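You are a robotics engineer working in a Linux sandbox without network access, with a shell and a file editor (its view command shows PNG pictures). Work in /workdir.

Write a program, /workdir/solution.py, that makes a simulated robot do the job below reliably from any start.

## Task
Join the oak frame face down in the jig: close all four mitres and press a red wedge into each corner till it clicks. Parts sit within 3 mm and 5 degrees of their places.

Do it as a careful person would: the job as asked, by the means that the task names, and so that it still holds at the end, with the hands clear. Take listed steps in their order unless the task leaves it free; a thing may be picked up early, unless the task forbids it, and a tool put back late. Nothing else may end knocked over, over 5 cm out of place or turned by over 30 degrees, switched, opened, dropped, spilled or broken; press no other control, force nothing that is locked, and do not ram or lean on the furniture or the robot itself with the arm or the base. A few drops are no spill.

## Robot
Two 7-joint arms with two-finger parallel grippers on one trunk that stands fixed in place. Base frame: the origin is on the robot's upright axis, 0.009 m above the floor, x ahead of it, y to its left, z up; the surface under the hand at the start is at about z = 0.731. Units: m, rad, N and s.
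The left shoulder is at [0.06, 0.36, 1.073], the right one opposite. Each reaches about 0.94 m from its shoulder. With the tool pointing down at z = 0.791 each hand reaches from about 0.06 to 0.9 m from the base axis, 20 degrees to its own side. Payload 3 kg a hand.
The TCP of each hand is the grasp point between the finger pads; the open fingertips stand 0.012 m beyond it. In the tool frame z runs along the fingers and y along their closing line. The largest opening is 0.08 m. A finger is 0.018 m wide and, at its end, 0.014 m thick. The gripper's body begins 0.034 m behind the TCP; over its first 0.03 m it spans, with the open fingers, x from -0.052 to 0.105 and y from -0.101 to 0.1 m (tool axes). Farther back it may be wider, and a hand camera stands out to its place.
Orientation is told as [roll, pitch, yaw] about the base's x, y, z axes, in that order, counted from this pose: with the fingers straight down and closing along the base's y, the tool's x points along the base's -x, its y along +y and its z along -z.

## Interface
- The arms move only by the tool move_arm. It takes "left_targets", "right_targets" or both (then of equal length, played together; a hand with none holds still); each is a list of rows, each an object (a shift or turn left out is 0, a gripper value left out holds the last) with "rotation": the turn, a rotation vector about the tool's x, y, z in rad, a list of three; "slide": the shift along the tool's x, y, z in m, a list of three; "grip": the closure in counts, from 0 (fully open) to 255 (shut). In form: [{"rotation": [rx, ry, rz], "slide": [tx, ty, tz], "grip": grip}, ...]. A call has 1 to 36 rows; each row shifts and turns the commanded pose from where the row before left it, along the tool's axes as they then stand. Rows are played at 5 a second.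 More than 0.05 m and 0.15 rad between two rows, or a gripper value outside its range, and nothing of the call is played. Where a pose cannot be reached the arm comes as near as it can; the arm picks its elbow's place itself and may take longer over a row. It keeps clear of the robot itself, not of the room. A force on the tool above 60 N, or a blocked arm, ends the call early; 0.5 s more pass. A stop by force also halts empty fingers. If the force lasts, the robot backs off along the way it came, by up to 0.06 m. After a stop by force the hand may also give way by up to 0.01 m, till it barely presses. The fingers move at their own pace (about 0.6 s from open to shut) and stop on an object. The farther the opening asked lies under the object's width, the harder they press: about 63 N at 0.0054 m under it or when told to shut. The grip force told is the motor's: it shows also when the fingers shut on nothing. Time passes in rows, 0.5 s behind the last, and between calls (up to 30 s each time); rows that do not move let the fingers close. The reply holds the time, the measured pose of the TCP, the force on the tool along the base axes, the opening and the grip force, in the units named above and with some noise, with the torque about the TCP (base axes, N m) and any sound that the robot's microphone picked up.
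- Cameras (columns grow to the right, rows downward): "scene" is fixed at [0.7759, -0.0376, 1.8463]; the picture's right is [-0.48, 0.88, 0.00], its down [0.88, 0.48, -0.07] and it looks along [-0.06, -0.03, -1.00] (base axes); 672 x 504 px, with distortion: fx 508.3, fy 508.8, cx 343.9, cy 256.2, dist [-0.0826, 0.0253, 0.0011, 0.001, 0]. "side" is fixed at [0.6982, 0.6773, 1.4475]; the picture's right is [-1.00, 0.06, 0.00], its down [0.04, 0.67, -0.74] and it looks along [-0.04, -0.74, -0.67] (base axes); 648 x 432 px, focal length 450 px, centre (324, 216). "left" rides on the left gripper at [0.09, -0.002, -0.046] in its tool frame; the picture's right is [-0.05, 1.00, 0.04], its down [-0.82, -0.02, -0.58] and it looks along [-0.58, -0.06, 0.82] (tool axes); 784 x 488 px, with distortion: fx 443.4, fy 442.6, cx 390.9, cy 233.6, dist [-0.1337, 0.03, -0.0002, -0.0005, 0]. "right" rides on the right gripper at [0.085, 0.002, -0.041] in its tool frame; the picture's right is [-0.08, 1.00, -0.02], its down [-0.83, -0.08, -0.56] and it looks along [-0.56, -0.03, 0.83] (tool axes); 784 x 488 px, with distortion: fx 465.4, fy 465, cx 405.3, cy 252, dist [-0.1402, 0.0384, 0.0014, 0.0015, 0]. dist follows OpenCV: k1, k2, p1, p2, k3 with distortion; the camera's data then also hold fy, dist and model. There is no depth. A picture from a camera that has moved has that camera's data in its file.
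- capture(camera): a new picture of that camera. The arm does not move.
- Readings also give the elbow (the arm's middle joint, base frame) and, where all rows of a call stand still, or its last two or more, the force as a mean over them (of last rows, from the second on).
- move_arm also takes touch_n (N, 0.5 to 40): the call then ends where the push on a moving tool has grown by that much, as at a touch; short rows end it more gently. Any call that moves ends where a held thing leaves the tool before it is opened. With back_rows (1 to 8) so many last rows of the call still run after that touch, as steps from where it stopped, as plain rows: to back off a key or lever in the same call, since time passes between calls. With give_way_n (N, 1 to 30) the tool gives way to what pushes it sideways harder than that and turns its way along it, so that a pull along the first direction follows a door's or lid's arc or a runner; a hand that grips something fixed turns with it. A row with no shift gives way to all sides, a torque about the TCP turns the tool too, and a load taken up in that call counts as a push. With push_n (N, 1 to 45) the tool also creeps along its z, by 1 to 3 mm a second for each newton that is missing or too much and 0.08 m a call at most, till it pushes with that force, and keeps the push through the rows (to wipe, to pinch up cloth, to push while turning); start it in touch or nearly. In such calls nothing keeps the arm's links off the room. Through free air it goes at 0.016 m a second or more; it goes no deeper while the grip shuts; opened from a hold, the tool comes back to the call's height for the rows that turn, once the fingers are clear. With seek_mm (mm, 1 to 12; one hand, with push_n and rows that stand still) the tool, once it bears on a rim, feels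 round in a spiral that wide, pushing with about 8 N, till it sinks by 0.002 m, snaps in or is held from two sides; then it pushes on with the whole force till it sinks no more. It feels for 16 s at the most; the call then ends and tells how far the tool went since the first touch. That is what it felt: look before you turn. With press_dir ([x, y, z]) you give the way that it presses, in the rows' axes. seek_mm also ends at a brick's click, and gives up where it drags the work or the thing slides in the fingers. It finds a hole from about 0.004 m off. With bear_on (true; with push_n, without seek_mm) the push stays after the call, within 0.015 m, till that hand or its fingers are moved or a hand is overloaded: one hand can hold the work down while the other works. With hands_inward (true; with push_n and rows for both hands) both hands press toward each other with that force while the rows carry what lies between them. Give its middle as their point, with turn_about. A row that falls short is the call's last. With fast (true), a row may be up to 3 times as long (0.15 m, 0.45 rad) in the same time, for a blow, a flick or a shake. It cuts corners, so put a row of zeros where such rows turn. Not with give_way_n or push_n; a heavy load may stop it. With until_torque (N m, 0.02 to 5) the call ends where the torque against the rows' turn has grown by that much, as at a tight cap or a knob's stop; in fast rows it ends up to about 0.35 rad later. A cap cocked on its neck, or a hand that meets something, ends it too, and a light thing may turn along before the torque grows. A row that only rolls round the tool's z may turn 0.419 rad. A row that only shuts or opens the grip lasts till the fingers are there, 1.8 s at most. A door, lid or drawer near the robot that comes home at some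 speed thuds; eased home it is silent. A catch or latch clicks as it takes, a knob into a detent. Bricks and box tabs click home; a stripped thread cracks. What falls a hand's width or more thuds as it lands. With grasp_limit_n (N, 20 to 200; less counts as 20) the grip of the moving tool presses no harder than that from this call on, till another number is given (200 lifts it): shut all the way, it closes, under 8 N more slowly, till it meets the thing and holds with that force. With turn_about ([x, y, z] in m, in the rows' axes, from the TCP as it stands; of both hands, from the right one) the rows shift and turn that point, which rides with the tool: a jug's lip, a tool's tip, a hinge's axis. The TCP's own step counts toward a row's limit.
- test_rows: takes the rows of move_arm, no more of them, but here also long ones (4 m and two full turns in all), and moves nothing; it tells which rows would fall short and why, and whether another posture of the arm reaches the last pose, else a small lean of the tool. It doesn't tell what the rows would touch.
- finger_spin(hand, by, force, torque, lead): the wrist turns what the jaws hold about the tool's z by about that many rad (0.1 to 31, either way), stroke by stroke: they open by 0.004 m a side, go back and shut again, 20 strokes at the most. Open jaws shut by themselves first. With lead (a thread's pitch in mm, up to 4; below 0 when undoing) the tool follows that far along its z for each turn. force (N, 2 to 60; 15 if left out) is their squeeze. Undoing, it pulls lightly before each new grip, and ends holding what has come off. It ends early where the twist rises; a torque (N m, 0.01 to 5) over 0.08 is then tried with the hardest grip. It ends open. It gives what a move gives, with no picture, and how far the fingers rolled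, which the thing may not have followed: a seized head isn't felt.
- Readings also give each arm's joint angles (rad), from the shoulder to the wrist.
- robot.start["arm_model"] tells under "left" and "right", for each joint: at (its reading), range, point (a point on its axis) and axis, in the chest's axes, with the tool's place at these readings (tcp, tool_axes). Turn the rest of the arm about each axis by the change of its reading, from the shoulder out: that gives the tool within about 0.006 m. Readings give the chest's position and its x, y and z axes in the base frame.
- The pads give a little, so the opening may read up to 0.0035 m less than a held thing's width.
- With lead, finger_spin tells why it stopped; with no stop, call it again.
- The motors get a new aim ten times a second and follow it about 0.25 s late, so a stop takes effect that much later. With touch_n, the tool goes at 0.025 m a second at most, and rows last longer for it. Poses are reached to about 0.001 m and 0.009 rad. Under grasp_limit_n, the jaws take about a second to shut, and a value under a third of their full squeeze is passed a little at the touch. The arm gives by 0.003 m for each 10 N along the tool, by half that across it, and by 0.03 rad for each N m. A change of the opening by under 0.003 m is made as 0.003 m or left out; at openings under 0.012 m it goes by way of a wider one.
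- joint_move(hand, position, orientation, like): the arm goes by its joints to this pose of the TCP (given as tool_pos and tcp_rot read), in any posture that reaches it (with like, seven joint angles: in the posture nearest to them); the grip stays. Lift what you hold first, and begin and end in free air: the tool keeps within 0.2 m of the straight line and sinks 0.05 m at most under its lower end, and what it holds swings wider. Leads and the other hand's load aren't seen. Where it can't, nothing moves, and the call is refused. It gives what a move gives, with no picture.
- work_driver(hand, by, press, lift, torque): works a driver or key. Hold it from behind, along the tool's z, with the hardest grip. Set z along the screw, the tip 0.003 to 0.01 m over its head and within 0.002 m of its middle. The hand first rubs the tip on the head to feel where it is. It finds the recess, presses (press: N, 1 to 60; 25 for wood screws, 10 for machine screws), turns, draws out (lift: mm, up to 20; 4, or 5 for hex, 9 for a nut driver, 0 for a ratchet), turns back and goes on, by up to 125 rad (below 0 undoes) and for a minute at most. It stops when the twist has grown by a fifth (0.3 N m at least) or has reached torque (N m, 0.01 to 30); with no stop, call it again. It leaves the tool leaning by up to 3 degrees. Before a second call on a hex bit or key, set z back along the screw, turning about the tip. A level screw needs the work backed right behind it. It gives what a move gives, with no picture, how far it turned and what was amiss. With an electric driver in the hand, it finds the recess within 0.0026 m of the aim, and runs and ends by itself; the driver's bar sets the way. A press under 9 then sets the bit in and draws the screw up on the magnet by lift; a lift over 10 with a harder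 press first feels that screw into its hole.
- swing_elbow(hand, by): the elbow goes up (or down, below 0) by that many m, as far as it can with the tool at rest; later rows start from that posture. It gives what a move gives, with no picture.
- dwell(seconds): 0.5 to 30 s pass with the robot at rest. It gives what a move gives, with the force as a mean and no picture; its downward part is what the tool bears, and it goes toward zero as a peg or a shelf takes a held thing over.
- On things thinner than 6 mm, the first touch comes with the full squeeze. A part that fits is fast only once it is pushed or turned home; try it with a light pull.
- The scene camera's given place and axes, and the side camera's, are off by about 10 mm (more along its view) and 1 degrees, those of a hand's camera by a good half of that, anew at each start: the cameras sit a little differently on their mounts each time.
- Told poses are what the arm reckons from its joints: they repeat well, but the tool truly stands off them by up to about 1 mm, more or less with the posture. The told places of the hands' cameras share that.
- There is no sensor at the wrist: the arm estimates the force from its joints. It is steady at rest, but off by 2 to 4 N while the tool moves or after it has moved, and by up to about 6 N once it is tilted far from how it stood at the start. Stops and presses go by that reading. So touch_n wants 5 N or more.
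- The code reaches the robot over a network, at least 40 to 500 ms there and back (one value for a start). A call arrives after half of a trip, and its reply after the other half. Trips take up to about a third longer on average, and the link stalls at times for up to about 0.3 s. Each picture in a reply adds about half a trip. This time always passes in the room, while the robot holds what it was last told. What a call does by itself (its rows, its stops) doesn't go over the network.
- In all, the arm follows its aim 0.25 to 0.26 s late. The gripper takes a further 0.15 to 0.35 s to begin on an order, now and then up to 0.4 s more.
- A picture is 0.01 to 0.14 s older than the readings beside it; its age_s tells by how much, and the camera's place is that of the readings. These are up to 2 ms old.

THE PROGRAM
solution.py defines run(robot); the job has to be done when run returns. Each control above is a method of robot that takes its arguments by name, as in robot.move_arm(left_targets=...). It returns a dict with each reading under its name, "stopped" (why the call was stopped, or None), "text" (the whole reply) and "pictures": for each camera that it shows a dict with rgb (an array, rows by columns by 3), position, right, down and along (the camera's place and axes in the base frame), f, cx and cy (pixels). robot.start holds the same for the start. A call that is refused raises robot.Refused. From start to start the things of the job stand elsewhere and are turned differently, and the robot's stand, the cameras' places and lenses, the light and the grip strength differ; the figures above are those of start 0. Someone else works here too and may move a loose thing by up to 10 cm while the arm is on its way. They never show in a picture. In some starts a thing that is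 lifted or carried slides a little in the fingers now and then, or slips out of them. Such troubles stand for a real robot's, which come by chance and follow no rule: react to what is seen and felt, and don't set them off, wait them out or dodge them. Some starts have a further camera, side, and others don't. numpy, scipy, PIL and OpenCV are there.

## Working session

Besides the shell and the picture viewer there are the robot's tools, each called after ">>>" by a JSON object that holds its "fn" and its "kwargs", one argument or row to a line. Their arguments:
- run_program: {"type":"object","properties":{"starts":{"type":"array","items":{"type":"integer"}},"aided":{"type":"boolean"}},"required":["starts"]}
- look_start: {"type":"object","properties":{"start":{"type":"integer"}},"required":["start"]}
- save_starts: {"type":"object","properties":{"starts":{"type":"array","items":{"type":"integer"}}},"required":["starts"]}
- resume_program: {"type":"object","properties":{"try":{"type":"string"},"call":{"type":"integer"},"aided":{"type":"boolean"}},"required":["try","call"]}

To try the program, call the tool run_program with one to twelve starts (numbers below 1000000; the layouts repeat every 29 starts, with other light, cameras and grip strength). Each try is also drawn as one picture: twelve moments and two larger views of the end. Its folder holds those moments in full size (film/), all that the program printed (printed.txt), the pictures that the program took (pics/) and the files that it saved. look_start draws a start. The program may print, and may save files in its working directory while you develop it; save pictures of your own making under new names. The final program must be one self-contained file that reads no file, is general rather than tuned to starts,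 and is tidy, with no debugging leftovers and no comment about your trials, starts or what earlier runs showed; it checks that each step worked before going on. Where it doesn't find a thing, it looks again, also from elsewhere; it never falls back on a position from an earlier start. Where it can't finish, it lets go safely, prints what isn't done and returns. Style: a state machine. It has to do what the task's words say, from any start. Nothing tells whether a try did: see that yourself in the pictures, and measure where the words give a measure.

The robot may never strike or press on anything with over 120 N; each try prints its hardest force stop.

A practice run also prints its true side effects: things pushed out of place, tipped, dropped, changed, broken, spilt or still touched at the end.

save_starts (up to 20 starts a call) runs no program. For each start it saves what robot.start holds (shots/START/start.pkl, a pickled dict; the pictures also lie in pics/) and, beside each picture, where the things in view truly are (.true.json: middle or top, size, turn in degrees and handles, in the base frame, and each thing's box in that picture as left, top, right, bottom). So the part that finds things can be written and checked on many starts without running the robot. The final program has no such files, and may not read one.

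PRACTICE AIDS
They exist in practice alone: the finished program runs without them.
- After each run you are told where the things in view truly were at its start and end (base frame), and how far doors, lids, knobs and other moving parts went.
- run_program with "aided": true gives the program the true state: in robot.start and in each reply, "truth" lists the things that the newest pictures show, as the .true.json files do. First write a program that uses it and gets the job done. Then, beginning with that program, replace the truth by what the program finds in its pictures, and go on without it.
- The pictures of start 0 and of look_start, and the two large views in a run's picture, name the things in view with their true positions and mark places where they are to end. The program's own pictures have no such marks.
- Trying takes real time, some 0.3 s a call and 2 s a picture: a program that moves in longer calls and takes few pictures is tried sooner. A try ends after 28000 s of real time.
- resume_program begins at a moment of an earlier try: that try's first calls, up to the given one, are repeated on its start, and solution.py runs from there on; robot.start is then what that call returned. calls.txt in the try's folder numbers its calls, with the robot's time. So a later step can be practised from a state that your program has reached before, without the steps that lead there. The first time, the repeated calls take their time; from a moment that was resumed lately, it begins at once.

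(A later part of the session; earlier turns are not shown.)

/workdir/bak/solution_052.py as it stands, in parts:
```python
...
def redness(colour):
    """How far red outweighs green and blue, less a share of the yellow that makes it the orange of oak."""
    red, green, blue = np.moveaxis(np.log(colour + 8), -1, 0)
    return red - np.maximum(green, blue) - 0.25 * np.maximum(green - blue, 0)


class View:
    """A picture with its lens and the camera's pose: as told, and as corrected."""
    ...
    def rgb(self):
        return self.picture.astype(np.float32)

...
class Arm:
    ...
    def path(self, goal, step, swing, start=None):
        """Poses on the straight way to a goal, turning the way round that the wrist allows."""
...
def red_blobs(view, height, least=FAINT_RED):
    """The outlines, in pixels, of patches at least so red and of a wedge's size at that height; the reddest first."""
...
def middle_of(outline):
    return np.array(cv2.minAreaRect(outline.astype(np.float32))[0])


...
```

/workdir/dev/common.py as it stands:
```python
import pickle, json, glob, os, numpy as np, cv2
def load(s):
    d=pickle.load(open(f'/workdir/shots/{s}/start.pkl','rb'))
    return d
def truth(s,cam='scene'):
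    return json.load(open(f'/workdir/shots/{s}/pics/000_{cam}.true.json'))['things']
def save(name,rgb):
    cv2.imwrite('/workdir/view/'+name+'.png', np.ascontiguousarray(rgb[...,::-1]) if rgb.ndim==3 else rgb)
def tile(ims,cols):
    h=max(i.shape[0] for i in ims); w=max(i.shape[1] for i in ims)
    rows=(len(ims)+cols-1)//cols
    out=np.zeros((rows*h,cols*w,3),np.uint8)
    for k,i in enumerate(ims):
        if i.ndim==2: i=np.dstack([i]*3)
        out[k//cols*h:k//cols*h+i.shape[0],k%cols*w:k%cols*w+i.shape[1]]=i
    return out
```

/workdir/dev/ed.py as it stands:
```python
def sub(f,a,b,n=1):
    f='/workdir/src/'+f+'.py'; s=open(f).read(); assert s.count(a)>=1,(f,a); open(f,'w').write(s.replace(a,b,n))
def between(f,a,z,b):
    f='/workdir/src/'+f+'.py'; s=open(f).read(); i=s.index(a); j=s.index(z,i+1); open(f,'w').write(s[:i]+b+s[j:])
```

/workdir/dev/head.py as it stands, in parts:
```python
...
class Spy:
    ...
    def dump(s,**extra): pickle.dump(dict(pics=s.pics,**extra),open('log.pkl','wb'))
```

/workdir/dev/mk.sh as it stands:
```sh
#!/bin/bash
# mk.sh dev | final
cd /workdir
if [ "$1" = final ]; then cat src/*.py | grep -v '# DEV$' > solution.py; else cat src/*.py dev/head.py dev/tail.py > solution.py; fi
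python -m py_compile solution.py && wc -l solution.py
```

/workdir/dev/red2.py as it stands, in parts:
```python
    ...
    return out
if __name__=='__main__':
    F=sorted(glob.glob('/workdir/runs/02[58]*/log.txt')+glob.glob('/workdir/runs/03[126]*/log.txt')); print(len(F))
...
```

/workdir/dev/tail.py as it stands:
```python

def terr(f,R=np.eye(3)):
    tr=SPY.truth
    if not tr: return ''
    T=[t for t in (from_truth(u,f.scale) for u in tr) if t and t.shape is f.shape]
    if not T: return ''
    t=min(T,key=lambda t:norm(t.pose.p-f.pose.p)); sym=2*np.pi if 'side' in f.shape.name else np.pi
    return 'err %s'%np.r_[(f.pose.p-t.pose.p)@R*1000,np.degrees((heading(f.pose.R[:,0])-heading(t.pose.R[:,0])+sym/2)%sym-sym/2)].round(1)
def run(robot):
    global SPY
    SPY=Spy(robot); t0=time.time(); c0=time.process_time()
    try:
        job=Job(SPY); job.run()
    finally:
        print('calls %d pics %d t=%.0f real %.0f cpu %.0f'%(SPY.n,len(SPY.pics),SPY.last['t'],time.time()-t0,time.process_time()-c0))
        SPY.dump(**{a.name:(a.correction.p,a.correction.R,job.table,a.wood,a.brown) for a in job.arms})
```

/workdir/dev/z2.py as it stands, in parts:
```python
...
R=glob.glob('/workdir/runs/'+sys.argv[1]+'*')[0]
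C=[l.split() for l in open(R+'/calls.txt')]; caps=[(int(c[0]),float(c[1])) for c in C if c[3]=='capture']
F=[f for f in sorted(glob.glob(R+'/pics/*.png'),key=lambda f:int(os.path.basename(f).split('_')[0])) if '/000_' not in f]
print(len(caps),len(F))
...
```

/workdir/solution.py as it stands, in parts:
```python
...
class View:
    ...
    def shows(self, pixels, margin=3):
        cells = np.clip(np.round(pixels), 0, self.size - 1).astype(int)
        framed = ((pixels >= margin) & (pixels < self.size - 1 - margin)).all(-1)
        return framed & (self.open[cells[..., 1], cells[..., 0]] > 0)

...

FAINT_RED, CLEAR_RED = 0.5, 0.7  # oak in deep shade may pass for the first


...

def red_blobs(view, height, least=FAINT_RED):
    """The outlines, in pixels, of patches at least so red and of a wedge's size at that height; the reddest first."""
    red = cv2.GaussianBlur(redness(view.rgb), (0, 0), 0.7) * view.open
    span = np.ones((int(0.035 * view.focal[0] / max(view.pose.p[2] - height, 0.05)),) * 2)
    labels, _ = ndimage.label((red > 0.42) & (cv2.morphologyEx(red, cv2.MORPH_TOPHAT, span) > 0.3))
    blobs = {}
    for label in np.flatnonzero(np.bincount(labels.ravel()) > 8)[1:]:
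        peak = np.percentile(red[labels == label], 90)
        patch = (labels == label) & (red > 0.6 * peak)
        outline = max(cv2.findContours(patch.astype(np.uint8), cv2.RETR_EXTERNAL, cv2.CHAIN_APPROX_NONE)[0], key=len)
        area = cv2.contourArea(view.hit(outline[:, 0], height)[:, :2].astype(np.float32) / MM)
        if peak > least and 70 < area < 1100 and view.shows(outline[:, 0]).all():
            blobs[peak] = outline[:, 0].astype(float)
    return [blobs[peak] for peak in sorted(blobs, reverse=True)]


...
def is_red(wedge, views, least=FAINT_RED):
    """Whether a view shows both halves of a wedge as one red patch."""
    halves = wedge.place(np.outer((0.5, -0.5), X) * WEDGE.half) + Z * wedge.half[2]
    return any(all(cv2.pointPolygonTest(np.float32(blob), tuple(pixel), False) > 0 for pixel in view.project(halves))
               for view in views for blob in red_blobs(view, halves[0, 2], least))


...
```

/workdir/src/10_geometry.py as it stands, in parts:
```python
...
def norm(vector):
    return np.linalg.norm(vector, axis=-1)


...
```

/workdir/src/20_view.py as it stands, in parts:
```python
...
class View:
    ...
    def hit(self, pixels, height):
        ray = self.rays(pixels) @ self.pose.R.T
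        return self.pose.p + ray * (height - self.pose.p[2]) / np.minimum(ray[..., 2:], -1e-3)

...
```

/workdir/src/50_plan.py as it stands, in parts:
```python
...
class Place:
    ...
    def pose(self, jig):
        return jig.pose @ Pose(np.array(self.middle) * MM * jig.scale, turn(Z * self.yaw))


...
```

View /workdir/view/p.png

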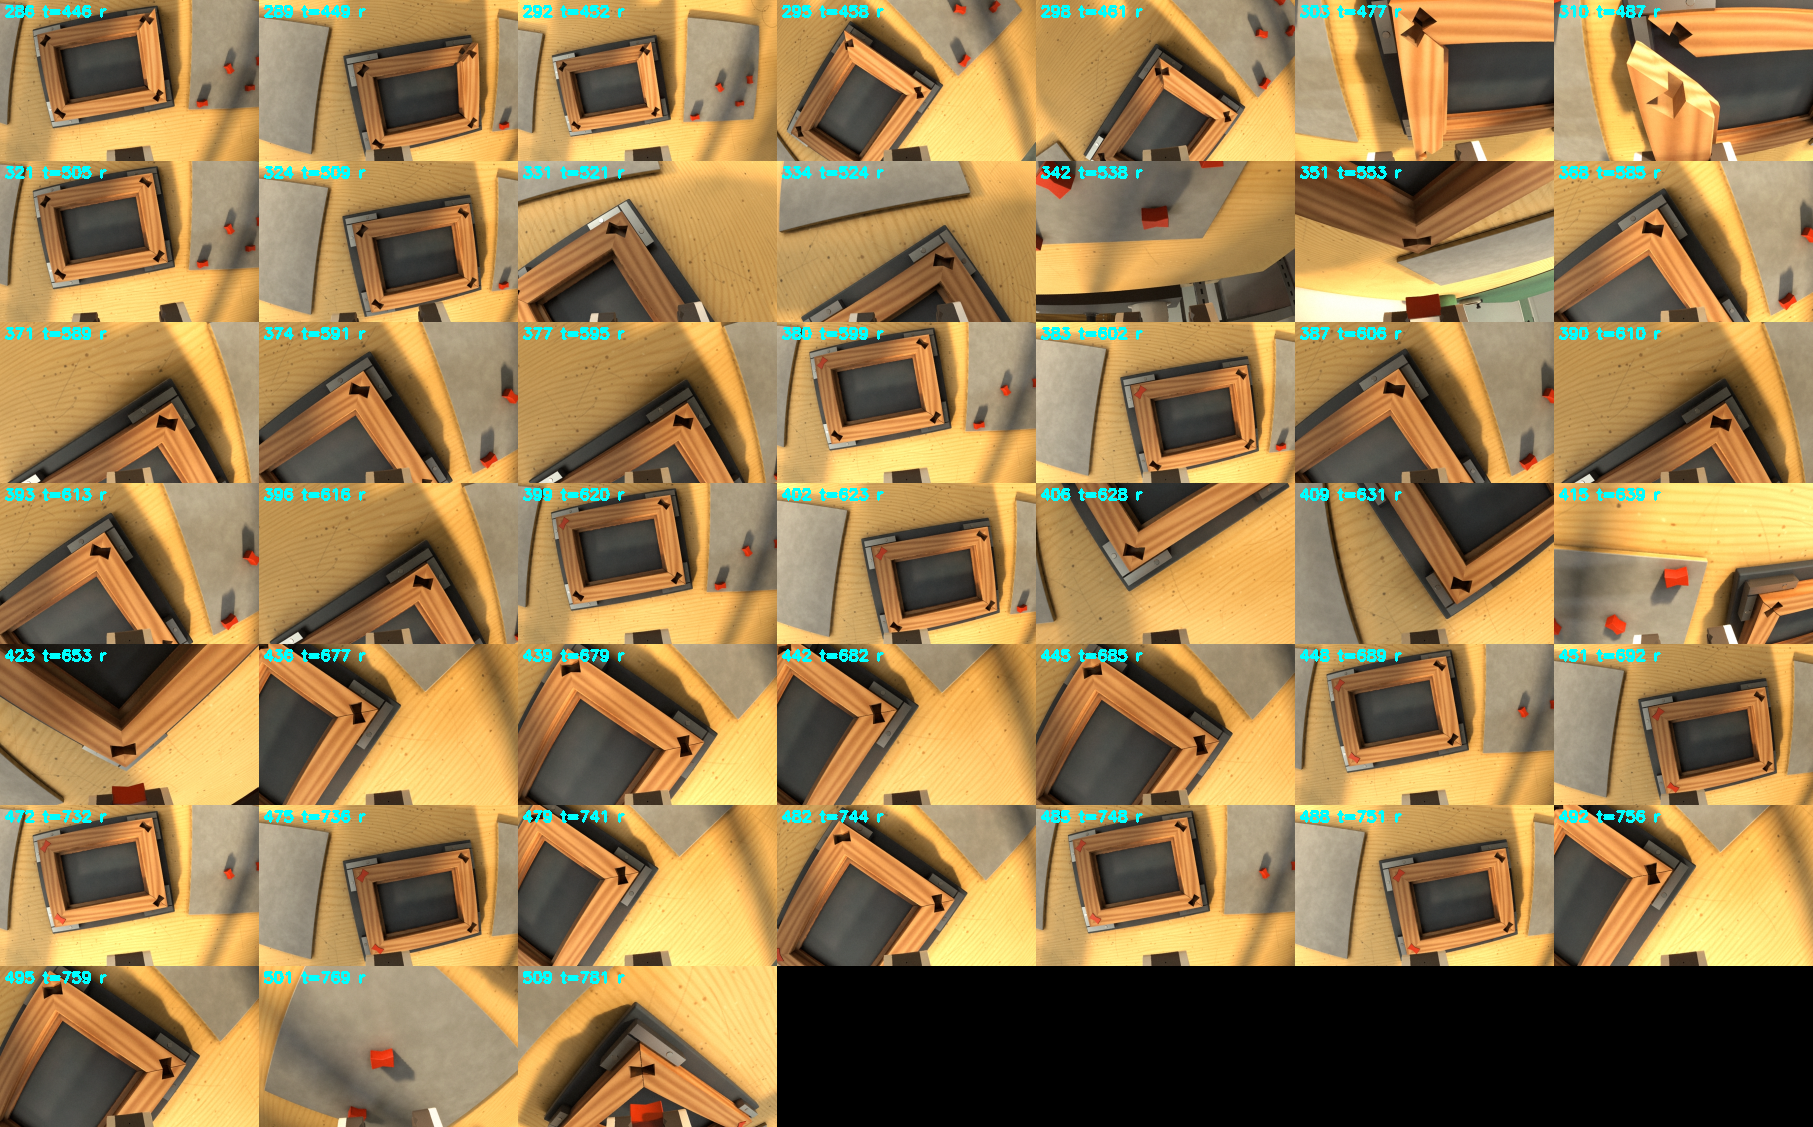

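```bash
cd /workdir/dev && cat > z3.py <<'E'
import sys,importlib.util
from common import *
def mod(p):
    s=importlib.util.spec_from_file_location(os.path.basename(p)[:-3],p); m=importlib.util.module_from_spec(s); sys.modules[s.name]=m; s.loader.exec_module(m); return m
O,N=mod('/workdir/bak/solution_049.py'),mod('/workdir/bak/solution_052.py')
R='/workdir/runs/053_start3218'
C=[l.split() for l in open(R+'/calls.txt')]; caps=[int(c[0]) for c in C if c[3]=='capture']
F=[f for f in sorted(glob.glob(R+'/pics/*.png'),key=lambda f:int(os.path.basename(f).split('_')[0])) if '/000_' not in f]
def pic(f):
    d=json.load(open(f[:-4]+'.json')); d['rgb']=np.ascontiguousarray(cv2.imread(f)[...,::-1]); return d
if __name__=='__main__':
  ims=[]
  for c in map(int,sys.argv[1:]):
    row=[]
    for S,col in ((O,(0,0,255)),(N,(0,255,255))):
        v=S.View(pic(F[caps.index(c)])); im=v.picture.copy(); r=S.redness(v.rgb); pk=[]
        for b in S.red_blobs(v,.78):
            cv2.polylines(im,[b.astype(np.int32)],True,col,1); m=cv2.fillPoly(np.zeros(r.shape,np.uint8),[b.astype(np.int32)],1)>0
            pk.append((S.middle_of(b).round().astype(int).tolist(),round(float(np.percentile(r[m],90)),2),np.median(v.rgb[m],0).astype(int).tolist()))
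        print(c,S.__name__,np.percentile(r,(50,90,97)).round(2),pk); row.append(im)
    ims+=[cv2.resize(i,None,fx=.7,fy=.7,interpolation=cv2.INTER_AREA) for i in row+[np.dstack([np.clip(r*200,0,255).astype(np.uint8)]*3)]]
  save('p',tile(ims,3))
E
python z3.py 368 371 436 439 448 451 482 >/tmp/o; cat /tmp/o; python z3.py 371 439 448 >/dev/null
```

```text
368 solution_049 [0.21 0.39 0.46] [([708, 424], 1.33, [210, 59, 18])]
368 solution_052 [0.09 0.26 0.31] [([708, 424], 1.11, [204, 58, 18]), ([301, 206], 0.75, [29, 11, 3])]
371 solution_049 [0.24 0.38 0.47] []
371 solution_052 [0.11 0.25 0.32] [([505, 305], 0.81, [26, 8, 1])]
436 solution_049 [0.25 0.39 0.45] []
436 solution_052 [0.1  0.25 0.3 ] [([300, 210], 0.78, [28, 10, 2])]
439 solution_049 [0.17 0.43 0.49] []
439 solution_052 [0.06 0.28 0.33] [([504, 309], 0.82, [28, 9, 2])]
448 solution_049 [0.2  0.37 0.44] [([692, 206], 1.38, [209, 51, 17]), ([180, 345], 0.96, [220, 86, 56]), ([134, 124], 0.93, [160, 61, 39])]
448 solution_052 [0.08 0.24 0.29] [([692, 206], 1.13, [208, 51, 17]), ([179, 345], 0.85, [221, 86, 56]), ([134, 125], 0.83, [160, 61, 40])]
451 solution_049 [0.22 0.37 0.45] [([361, 435], 1.2, [210, 61, 31]), ([315, 212], 1.01, [151, 52, 31]), ([518, 375], 0.57, [73, 41, 18])]
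451 solution_052 [0.09 0.24 0.3 ] [([361, 435], 1.05, [211, 61, 31]), ([315, 212], 0.91, [151, 52, 31])]
482 solution_049 [0.16 0.41 0.47] [([393, 201], 0.66, [210, 130, 66]), ([204, 82], 0.55, [224, 140, 72]), ([381, 375], 0.57, [91, 52, 24])]
482 solution_052 [0.06 0.27 0.32] []
```

View /workdir/view/p.png

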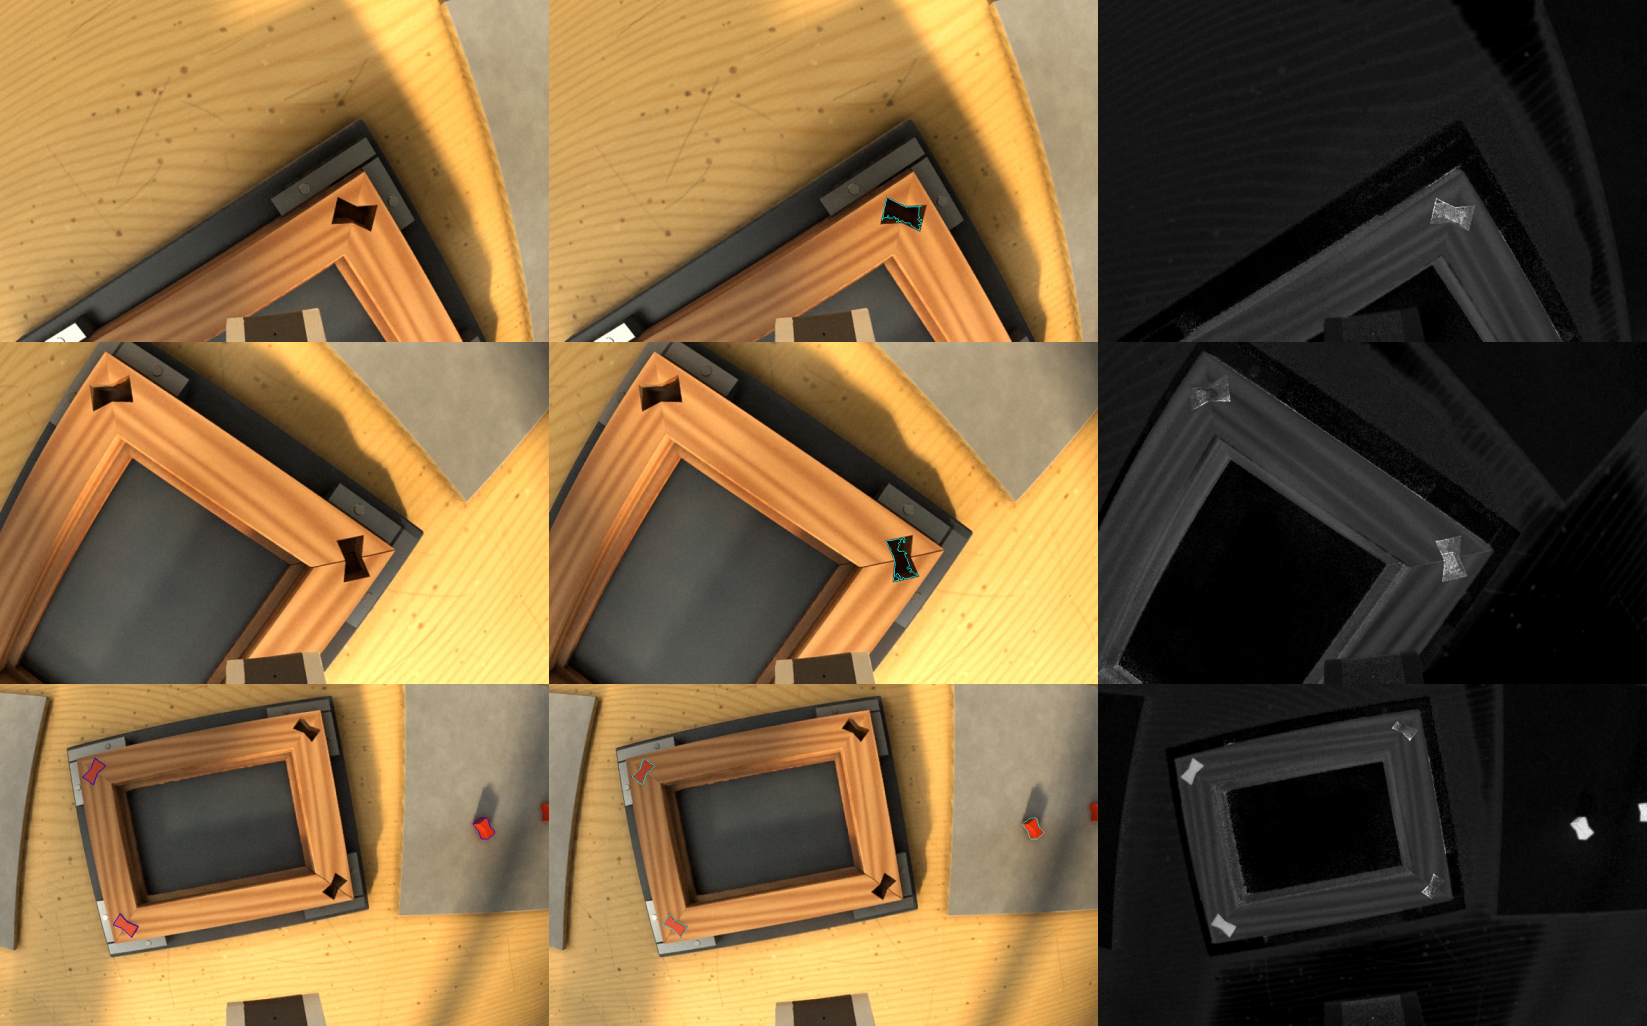

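```bash
cd /workdir/dev && ls ../runs | wc -l && ls ../runs | sed 's/_.*//' | uniq -c | tr '\n' ';' && cat > red3.py <<'E'
from z3 import *
from multiprocessing import Pool
from scipy import ndimage
S=N
def one(R):
    cv2.setNumThreads(1); out=[]
    F=[f for f in sorted(glob.glob(R+'/pics/*.png'),key=lambda f:int(os.path.basename(f).split('_')[0])) if '/000_' not in f and ('left' in f or 'right' in f)]
    for f in F[18:150]:
        try: v=S.View(pic(f))
        except Exception: continue
        r=S.redness(v.rgb)
        for b in S.red_blobs(v,.765,.45):
            m=S.middle_of(b); d=np.linalg.norm(v.hit(m,.765)-v.pose.p)
            if d>.55: continue
            x,y,w,h=cv2.boundingRect(b.astype(np.int32)); k=max(w,h); x0,y0=max(0,int(m[0]-k)),max(0,int(m[1]-k)); sl=np.s_[y0:y0+2*k,x0:x0+2*k]
            M=cv2.fillPoly(np.zeros(r[sl].shape,np.uint8),[(b-(x0,y0)).astype(np.int32)],1); D=cv2.distanceTransform(1-M,cv2.DIST_L2,3); ring=(D>k*.12)&(D<k*.4)
            c=v.rgb[sl]
            out.append(dict(f=f,peak=float(np.percentile(cv2.GaussianBlur(r[sl],(0,0),.7)[M>0],90)),rgb=np.median(c[M>0],0),ring=np.median(c[ring],0),mean=np.median(v.rgb[::8,::8,0]),d=d,crop=cv2.resize(v.picture[sl],(48,48),interpolation=cv2.INTER_AREA)))
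    return out
if __name__=='__main__':
    RR=[r for r in sorted(glob.glob('/workdir/runs/0*')) if len(glob.glob(r+'/pics/*.png'))>50]; RR=list({r.split('start')[1]:r for r in RR}.values()); print(len(RR))
    with Pool(2) as p: B=sum(p.map(one,RR,1),[])
    pickle.dump(B,open('red3.pkl','wb')); print(len(B))
E
time python red3.py
```

```text
213
      1 003;      2 005;      1 006;      1 007;      1 008;      1 009;      1 010;     12 011;      1 012;      1 013;      4 014;      8 015;      1 016;      1 017;      4 018;      1 019;     12 020;      1 021;      1 022;      1 023;      8 024;     12 025;      4 026;      4 027;      8 028;      4 029;     12 030;      4 031;      8 032;      8 036;     12 037;      1 038;      1 039;      1 040;      1 041;      1 042;      1 043;      1 044;      1 045;      1 046;     12 047;      1 048;     10 049;     10 050;      9 051;     10 052;     10 053;      2 x;151
14701
real	2m58.373s
user	5m3.511s
sys	0m17.796s
```

```bash
cd /workdir/dev && cat > red4.py <<'E'
from common import *
B=pickle.load(open('red3.pkl','rb'))
pk=np.array([b['peak'] for b in B]); R=np.array([b['rgb'][0] for b in B]); ring=np.array([b['ring'][0] for b in B]); mean=np.array([b['mean'] for b in B])
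# crops placed on a grid: x = log ratio to the ring, y = peak
def board(x,xs,y,ys,name):
    W=np.zeros((len(ys)*50+20,len(xs)*50+50,3),np.uint8)
    i=np.clip(np.searchsorted(xs,x)-1,0,len(xs)-1); j=np.clip(np.searchsorted(ys,y)-1,0,len(ys)-1)
    for a in range(len(xs)):
        cv2.putText(W,'%.2f'%xs[a] if xs[a]<10 else '%d'%xs[a],(50+a*50,14),0,.4,(255,255,255),1)
        for b in range(len(ys)):
            k=np.flatnonzero((i==a)&(j==b))
            if len(k):
                W[20+b*50:68+b*50,50+a*50:98+a*50]=B[k[len(k)//2]]['crop']; cv2.putText(W,str(len(k)),(50+a*50,30+b*50),0,.35,(0,255,255),1)
    for b in range(len(ys)): cv2.putText(W,'%.2f'%ys[b] if ys[b]<10 else '%d'%ys[b],(2,45+b*50),0,.4,(255,255,255),1)
    return W
A=board(R,np.geomspace(8,255,32),pk,np.r_[np.arange(.45,.9,.05),.9,1,1.2],'a')
Bd=board(R,np.geomspace(8,255,32),R/ring,np.geomspace(.08,1.5,12),'a')
save('p',np.vstack([A,Bd]))
E
python red4.py
```

```text
(no output)
```

View /workdir/view/p.png

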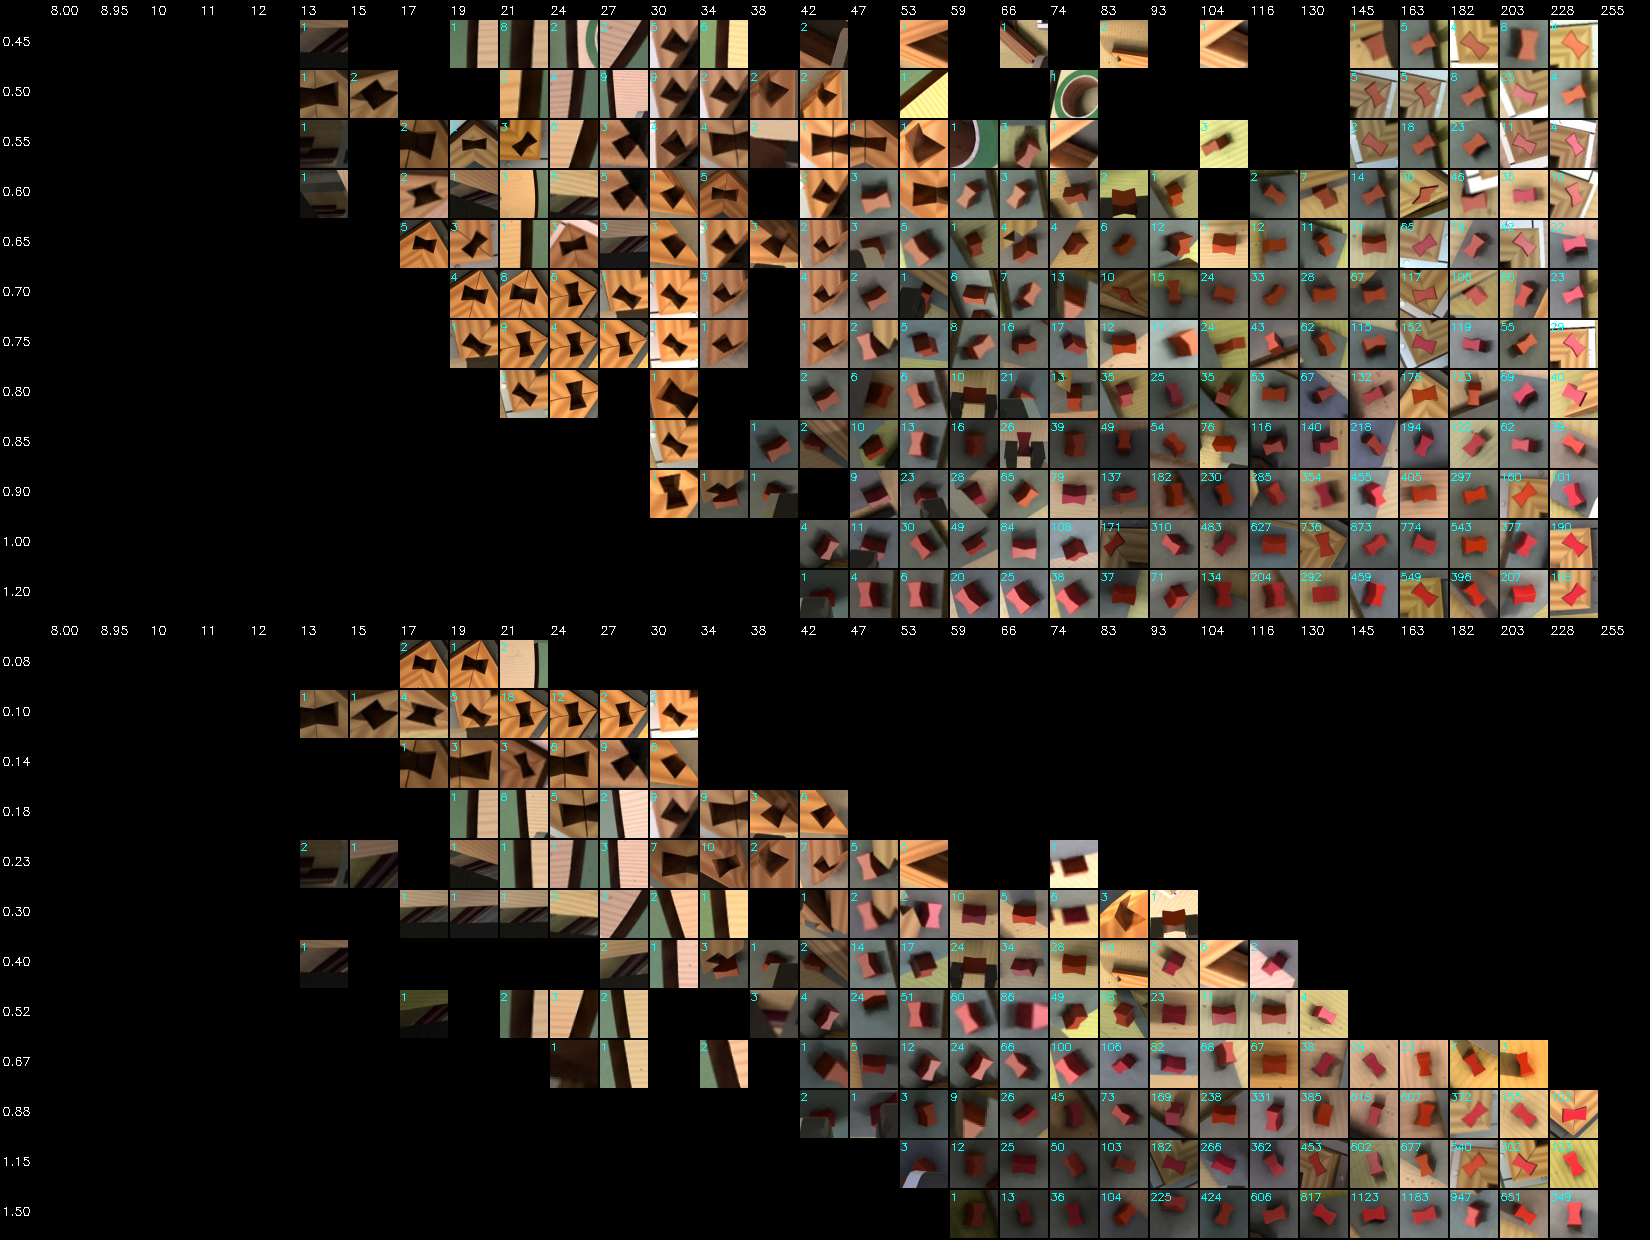

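```bash
cd /workdir/dev && sed -i 's/out.append(dict(f=f,/out.append(dict(f=f,vivid=np.percentile((c[...,0]-c[...,1:].max(-1))[M>0],(50,75,90)),R90=np.percentile(c[M>0][:,0],90),/' red3.py && python red3.py && sed -i '/^A=board/,$d' red4.py && cat >> red4.py <<'E'
V=np.array([b['vivid'] for b in B]); ys=np.r_[np.arange(.45,.9,.05),.9,1,1.2]
if __name__=='__main__': save('p',np.vstack([board(V[:,k],np.geomspace(12,130,32),pk,ys,'a') for k in (0,2)]))
E
python red4.py
```

```text
151
14701
```

View /workdir/view/p.png

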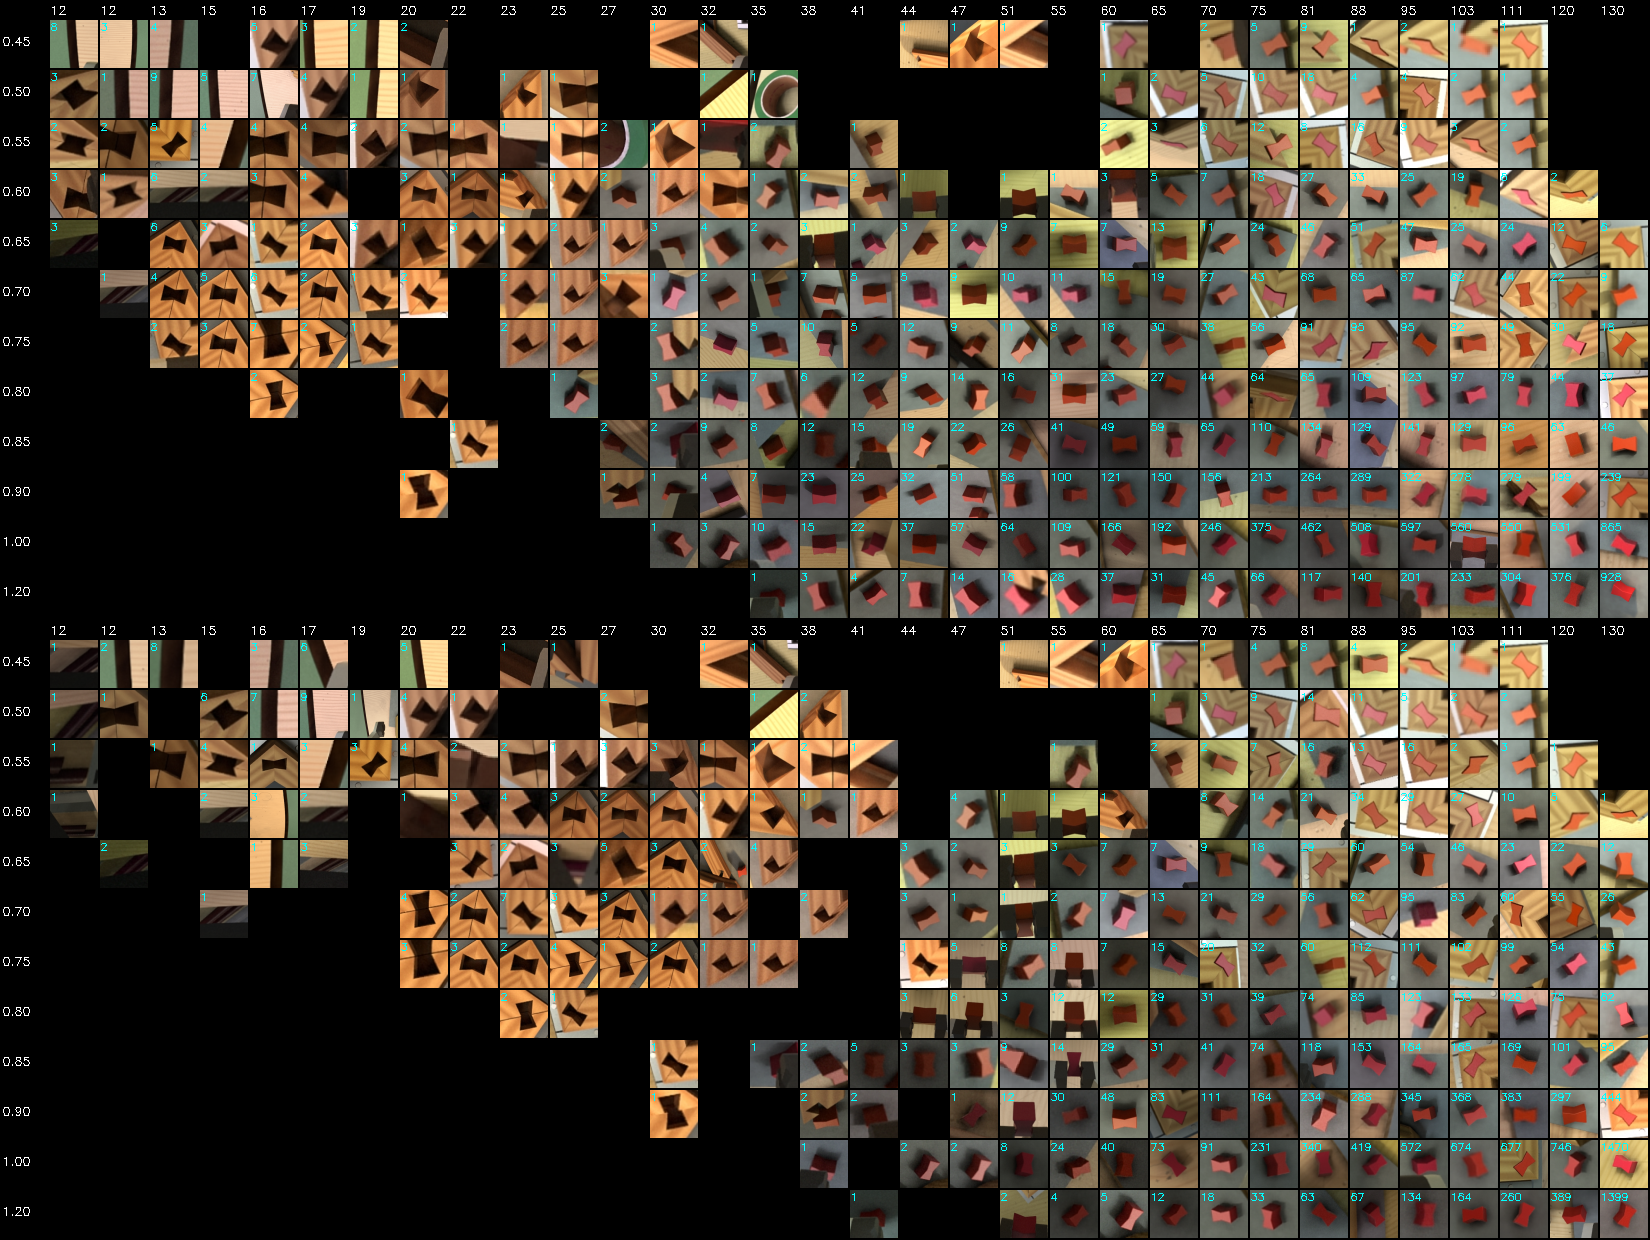

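```bash
cd /workdir/dev && python - <<'E'
from red4 import *
x=V[:,1]; k=[i for i in np.argsort(x) if 28<=x[i]<=50]; print(len(k),(x<28).sum())
ims=[]
for i in k:
    im=cv2.resize(B[i]['crop'],(62,62)); cv2.putText(im,'%d'%x[i],(0,10),0,.4,(0,255,255),1); cv2.putText(im,'%d'%(100*pk[i]),(0,60),0,.35,(255,255,255),1); ims.append(im)
save('p',tile(ims,26))
E
```

```text
189 168
```

View /workdir/view/p.png

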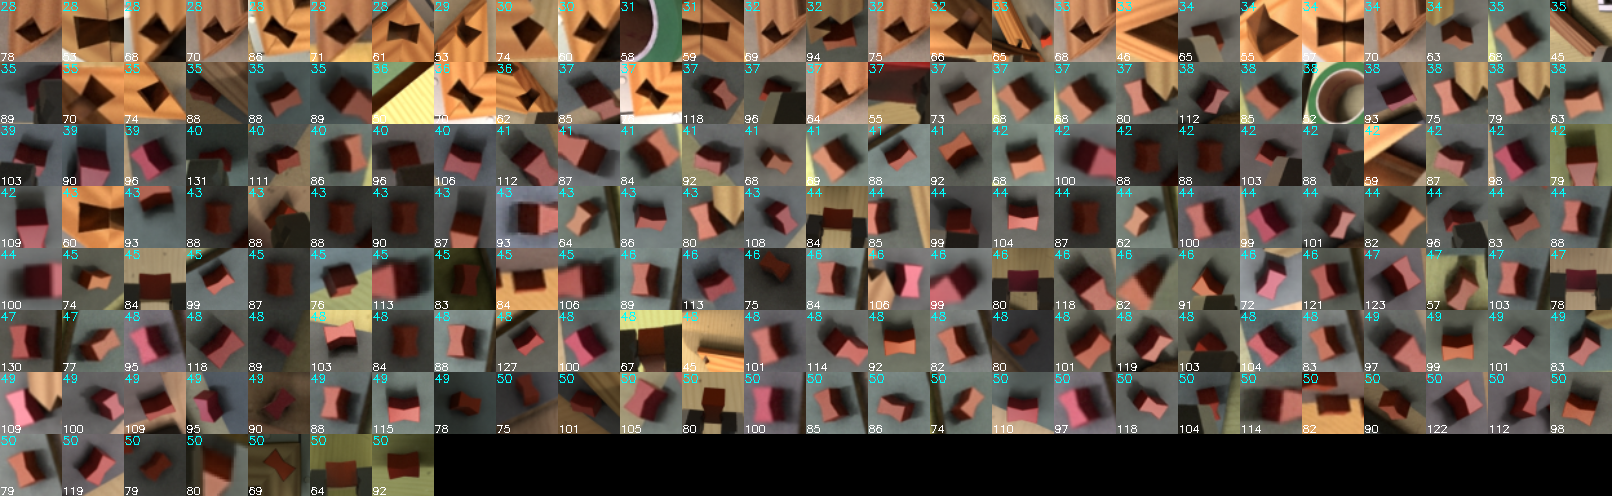

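```bash
cd /workdir && cat src/30_arm.py; grep -n "def adopt" -A32 src/50_plan.py; grep -v "move_arm$\|joint_move$\|capture$" runs/053_start3210/calls.txt | head
```

```text
# ---------------------------------------------------------------- arms

DOWN = np.diag([-1.0, 1.0, -1.0])
OPEN = 0.08
TIP = 0.012
GIVE = np.array([0.35, 0.35, 0.48]) * MM  # how far an arm yields to a newton


class Setback(Exception):
    """A step did not work; the state machine looks again and decides how to go on."""


def attitude(yaw, lean=np.zeros(3)):
    """Tool axes with the fingers down, turned by yaw, then leaning about a level axis."""
    return turn(lean) @ turn(Z * yaw) @ DOWN


def yaw_and_lean(R):
    axis = np.cross(R[:, 2], Z)
    lean = unit(axis) * np.arctan2(norm(axis), -R[2, 2])
    return heading((turn(-lean) @ R @ DOWN)[:, 0]), lean


def box(x, y, z):
    return lattice(x, y, z).reshape(-1, 3)


class Arm:
    """One arm with its gripper and its camera. aim is the pose that it was last told to take."""

    UPPER, FORE, WRIST, HAND = 0.327, 0.393, 0.088, 0.207

    def __init__(self, robot, name):
        self.robot, self.name, self.reply = robot, name, robot.start
        self.model = {key: np.array(value, float) for key, value in robot.start["arm_model"][name].items()}
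        self.chest = Pose(robot.start["chest position"], np.transpose(robot.start["chest axes"]))
        self.shoulder = self.chest(self.model["point"][0])
        self.side = np.sign(self.shoulder[1])
        self.rest = Pose(self.shoulder + [0.3, 0, 0.13], attitude(0))
        self.aim = self.tool
        self.mount = self.tool.inverse() @ View(robot.start["pictures"][name]).told
        self.correction, self.wood, self.brown = Pose(), None, None
        self.clicks = 0

    def reading(self, key):
        return np.array(self.reply[f"{self.name}_{key}"], float)

    @property
    def tool(self):
        return Pose(self.reading("tool_pos"), Rotation.from_euler("xyz", self.reading("tcp_rot")).as_matrix() @ DOWN)

    @property
    def gap(self):
        return float(self.reading("finger_gap"))

    @property
    def force(self):
        return self.reading("mean force" if f"{self.name}_mean force" in self.reply else "contact_force")

    def posture(self, pose):
        """For a tool pose: the wrist's distance from the shoulder, its bend, and its roll from mid-range."""
        axis = pose.R[:, 2]
        line = pose.p - self.HAND * axis - self.shoulder
        ahead = unit(line - axis * (line @ axis))
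        line = line - self.WRIST * ahead
        stretch = norm(line)
        cosine = (stretch ** 2 + self.FORE ** 2 - self.UPPER ** 2) / (2 * stretch * self.FORE)
        droop = 0.21 + np.arccos(min(1.0, cosine))
        forearm = np.cos(droop) * unit(line) - np.sin(droop) * unit(Z - line * line[2] / stretch ** 2)
        return stretch, forearm @ ahead, wrap(heading(-forearm @ pose.R) + self.side * np.pi / 4)

    def leeway(self, pose):
        """How much farther out the wrist may go; near the shoulder, the arm stays within the robot's width."""
        ahead, out, up = pose(-Z * self.HAND) - self.shoulder
        return 0.06 + 2 * max(0, ahead - 0.6 * up - 0.42) - self.side * out

    def slack(self, pose, least_bend=0.25):
        """The room that the arm has to spare at a tool pose; below 0 it is out of reach or out of its lane."""
        stretch, bend, roll = self.posture(pose)
        hand, wrist = self.side * pose.p[1], self.side * pose(-Z * self.HAND)[1]
        lane = min(max(hand, abs(self.shoulder[1])) + 0.05 - wrist, min(hand, wrist) + 0.2, self.leeway(pose))
        return min(0.712 - stretch, stretch - 0.3, (bend - least_bend) / 4, (2.55 - abs(roll)) / 4, lane)

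    def chain(self, angles):
        """The tool's pose and the elbow's place at these joint angles."""
        model, links = self.model, [self.chest]
        for point, R in zip(model["point"], turn(model["axis"] * (angles - model["at"])[:, None])):
            links.append(links[-1] @ Pose(point - R @ point, R))
        return links[-1] @ Pose(model["tcp"], model["tool_axes"].T), links[3](model["point"][3])

    def joints(self, pose):
        """Joint angles for a tool pose, with the elbow up and no farther out than the shoulder."""
        def misfit(angles):
            tool, elbow = self.chain(angles)
            outboard = np.maximum(0, self.side * np.array([elbow[1] - self.shoulder[1], angles[0] / 4]) + 0.01)
            return [*300 * (tool.p - pose.p), *50 * (tool.R - pose.R).ravel(), *40 * outboard, 0.4 * angles[2]]

        low, high = self.model["range"].T
        roll = (low[6] + high[6]) / 2 + self.side * self.posture(pose)[2]
        guess = np.clip([0.2, 0.3, 0, 2, 0, 1, roll], low + 0.1, high - 0.1)
        return least_squares(misfit, guess, bounds=(low + 0.05, high - 0.02), ftol=1e-4, max_nfev=80).x

    def path(self, goal, step, swing, start=None):
        """Poses on the straight way to a goal, turning the way round that the wrist allows."""
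        start = start or self.aim
        (yaw, lean), (end_yaw, end_lean) = yaw_and_lean(start.R), yaw_and_lean(goal.R)
        bearing = heading(goal.p - self.shoulder) - heading(start.p - self.shoulder)
        rough = self.posture(goal)[2] - self.posture(start)[2] + bearing
        spin = rough + wrap(end_yaw - yaw - rough)
        count = int(max(norm(goal.p - start.p) / step, (abs(spin) + 2 * norm(end_lean - lean)) / swing)) + 1
        return [Pose(start.p + t * (goal.p - start.p), attitude(yaw + t * spin, lean + t * (end_lean - lean)))
                for t in np.arange(1, count + 1) / count]

    def note(self, reply, aim):
        """Take in the reply to a move. False if the move ended early."""
        self.reply = reply
        self.clicks += any(sound in str(reply.get("heard")) for sound in ("snap", "click"))
        whole = not reply["stopped"] and not any("out of reach" in key for key in reply)
        self.aim = aim if whole else self.tool
        return whole

    def halt(self):
        return Setback(self.reply["stopped"] or f"the {self.name} arm fell short of its goal")

    def stage(self, goal):
        """The next pose on the way to a goal and its joint angles, so near that the elbow does not swing out."""
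        now = self.reading("joint angles")
        for step in (0.2, 0.1, 0.05, 0.025):
            pose, *later = self.path(goal, step, 1.6)
            pose = pose.moved(Y * self.side * min(0, self.leeway(pose))) if later else pose
            angles = self.joints(pose)
            out = [self.side * self.chain(now + t * (angles - now))[1][1] for t in np.linspace(0, 1, 5)]
            if max(out) < max(out[0], out[-1], abs(self.shoulder[1])) + 8 * MM:
                break
        return pose, angles

    def travel(self, goal):
        """Go to a pose through free air: by the joints or, where that is refused, in rows."""
        while self.aim.differs(goal):
            pose, angles = self.stage(goal)
            euler = Rotation.from_matrix(pose.R @ DOWN).as_euler("xyz")
            try:
                arrived = self.note(self.robot.joint_move(hand=self.name, position=pose.p.tolist(),
                                                          orientation=euler.tolist(), like=angles.tolist()), pose)
            except self.robot.Refused:
                log("!! refused")  # DEV
                arrived = self.move(pose)
            if not arrived:
                raise self.halt()

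    def move(self, *goals, step=0.02, gap=None, rest=0, **options):
        """Go straight through nearby goals, then stand still for rest rows. False if it ended early."""
        poses = [self.aim]
        for goal in goals:
            poses += self.path(goal, step, 0.14, poses[-1])
        poses += poses[-1:] * rest
        rows = [{"rotation": rotvec(a.R.T @ b.R).tolist(), "slide": a.local(b.p).tolist()}
                for a, b in zip(poses, poses[1:])]
        if gap is not None:
            rows[0]["grip"] = int(np.clip(round(255 * (1 - gap / OPEN)), 0, 255))
        return all(self.note(self.robot.move_arm(**{f"{self.name}_targets": rows[k:k + 36]}, **options), poses[-1])
                   for k in range(0, len(rows), 36))

    def grip(self, gap):
        self.move(gap=gap, rest=3)

    def look(self):
        self.move(rest=1)
        view = View(self.robot.capture(camera=self.name)["pictures"][self.name], self)
        for side in (1, -1):
            span = side * (self.gap / 2 - 2 * MM), side * (self.gap / 2 + 0.028)
            view.cover(self.tool(box((-0.013, 0.013), span, (-0.03, TIP + 2 * MM))))
        return view

    def viewpoint(self, target, distance, yaw, tilt):
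        """The tool pose that has a target in the middle of the picture; tilt turns the camera downward."""
        R = attitude(yaw) @ turn(Y * tilt)
        return Pose(target - R @ self.mount(Z * distance), R)


210:    def adopt(self, part):
211-        """Take note of a part, if it is new: as loose, or as started in a pocket."""
212-        part = self.oriented(part) if part.shape is WEDGE else part
213-        pocket = self.pocket_of(part)
214-        if pocket and not pocket.part:
215-            pocket.part, pocket.straight_in, pocket.on_catch = part, False, False
216-        elif not pocket and not any(overlap(part, other) for other in self.others(self.jig)):
217-            log("   adopt", desc(part), terr(part))  # DEV
218-            self.loose.append(part)
219-
220-    def missing(self, *shapes):
221-        """Whether a part of one of these shapes has still to be found."""
222-        empty = [place.shape for place in self.seats + self.pockets if not place.part]
223-        return any(empty.count(shape) > [part.shape for part in self.loose].count(shape) for shape in shapes)
224-
225-    def free(self, points, part=None):
226-        return not any(thing.holds(points).any() for thing in (self.ground, *self.others(part)))
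227-
228-    def play(self, part, pose, grip, width):
229-        """The room that each finger has beside a part at a pose; 0 where the hand does not fit."""
230-        for play in (5 * MM, 3.2 * MM, 2 * MM):
231-            points = (pose @ grip)(hand_points(width + 2 * play, play))
232-            if points[:, 2].min() > part.at(pose).foot + MM and self.free(points, part):
233-                return play
234-        return 0
235-
236-    @staticmethod
237-    def strain(arm, tool, steepest=1.0):
238-        """How awkward a tool pose is for an arm; infinite out of reach, or if the tool leans more than that."""
239-        slack = arm.slack(tool) if -tool.R[2, 2] > np.cos(steepest) else -1
240-        return max(0, 1 - slack / 0.024) + 2 * max(0, -arm.side * tool.p[1]) if slack > 0 else np.inf
241-
242-    def retries(self, tool):
```

```bash
cd /workdir/dev && python - <<'E'
from ed import *
sub('45_find','FAINT_RED, CLEAR_RED = 0.5, 0.7  # oak in deep shade may pass for the first\n',
 'FAINT_RED, CLEAR_RED = 0.47, 0.7  # oak in deep shade may pass for the first\nDIM, VIVID = 28, 40  # by how many levels red leads on a wedge\'s shaded face, and on its top; an empty pocket is darker\n')
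sub('45_find','def red_blobs(view, height, least=FAINT_RED):','def red_blobs(view, height, least=FAINT_RED, least_lead=DIM):')
sub('45_find','''        if peak > least and 70 < area < 1100 and view.shows(outline[:, 0]).all():
''','''        lead = np.median(view.rgb[patch, 0] - view.rgb[patch, 1:].max(1))
        if peak > least and lead > least_lead and 70 < area < 1100 and view.shows(outline[:, 0]).all():
''')
sub('45_find','red_blobs(view, halves[0, 2], least))','red_blobs(view, halves[0, 2], least, VIVID))')
E
./mk.sh final; awk 'length>120' ../solution.py; python - <<'E'
from z3 import *
S=mod('/workdir/solution.py'); cv2.setNumThreads(1)
# every patch in 3218 that passes the mild limit, darkest first
out=[]
for c,f in zip(caps,F):
    if 'right' not in f and 'left' not in f: continue
    v=S.View(pic(f))
    for b in S.red_blobs(v,.775):
        m=S.middle_of(b); k=int(np.ptp(b,axis=0).max()); M=cv2.fillPoly(np.zeros(v.open.shape,np.uint8),[b.astype(np.int32)],1)>0
        x0,y0=max(0,int(m[0]-k)),max(0,int(m[1]-k)); im=cv2.resize(v.picture[y0:y0+2*k,x0:x0+2*k],(70,70)); l=np.median(v.rgb[M,0]-v.rgb[M,1:].max(1))
        cv2.putText(im,'%d'%l,(0,10),0,.4,(0,255,255),1); out.append((l,im))
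out.sort(key=lambda a:a[0]); print(len(out)); save('p',tile([o[1] for o in out[:40]],20))
E
```

```text
1888 solution.py
324
```

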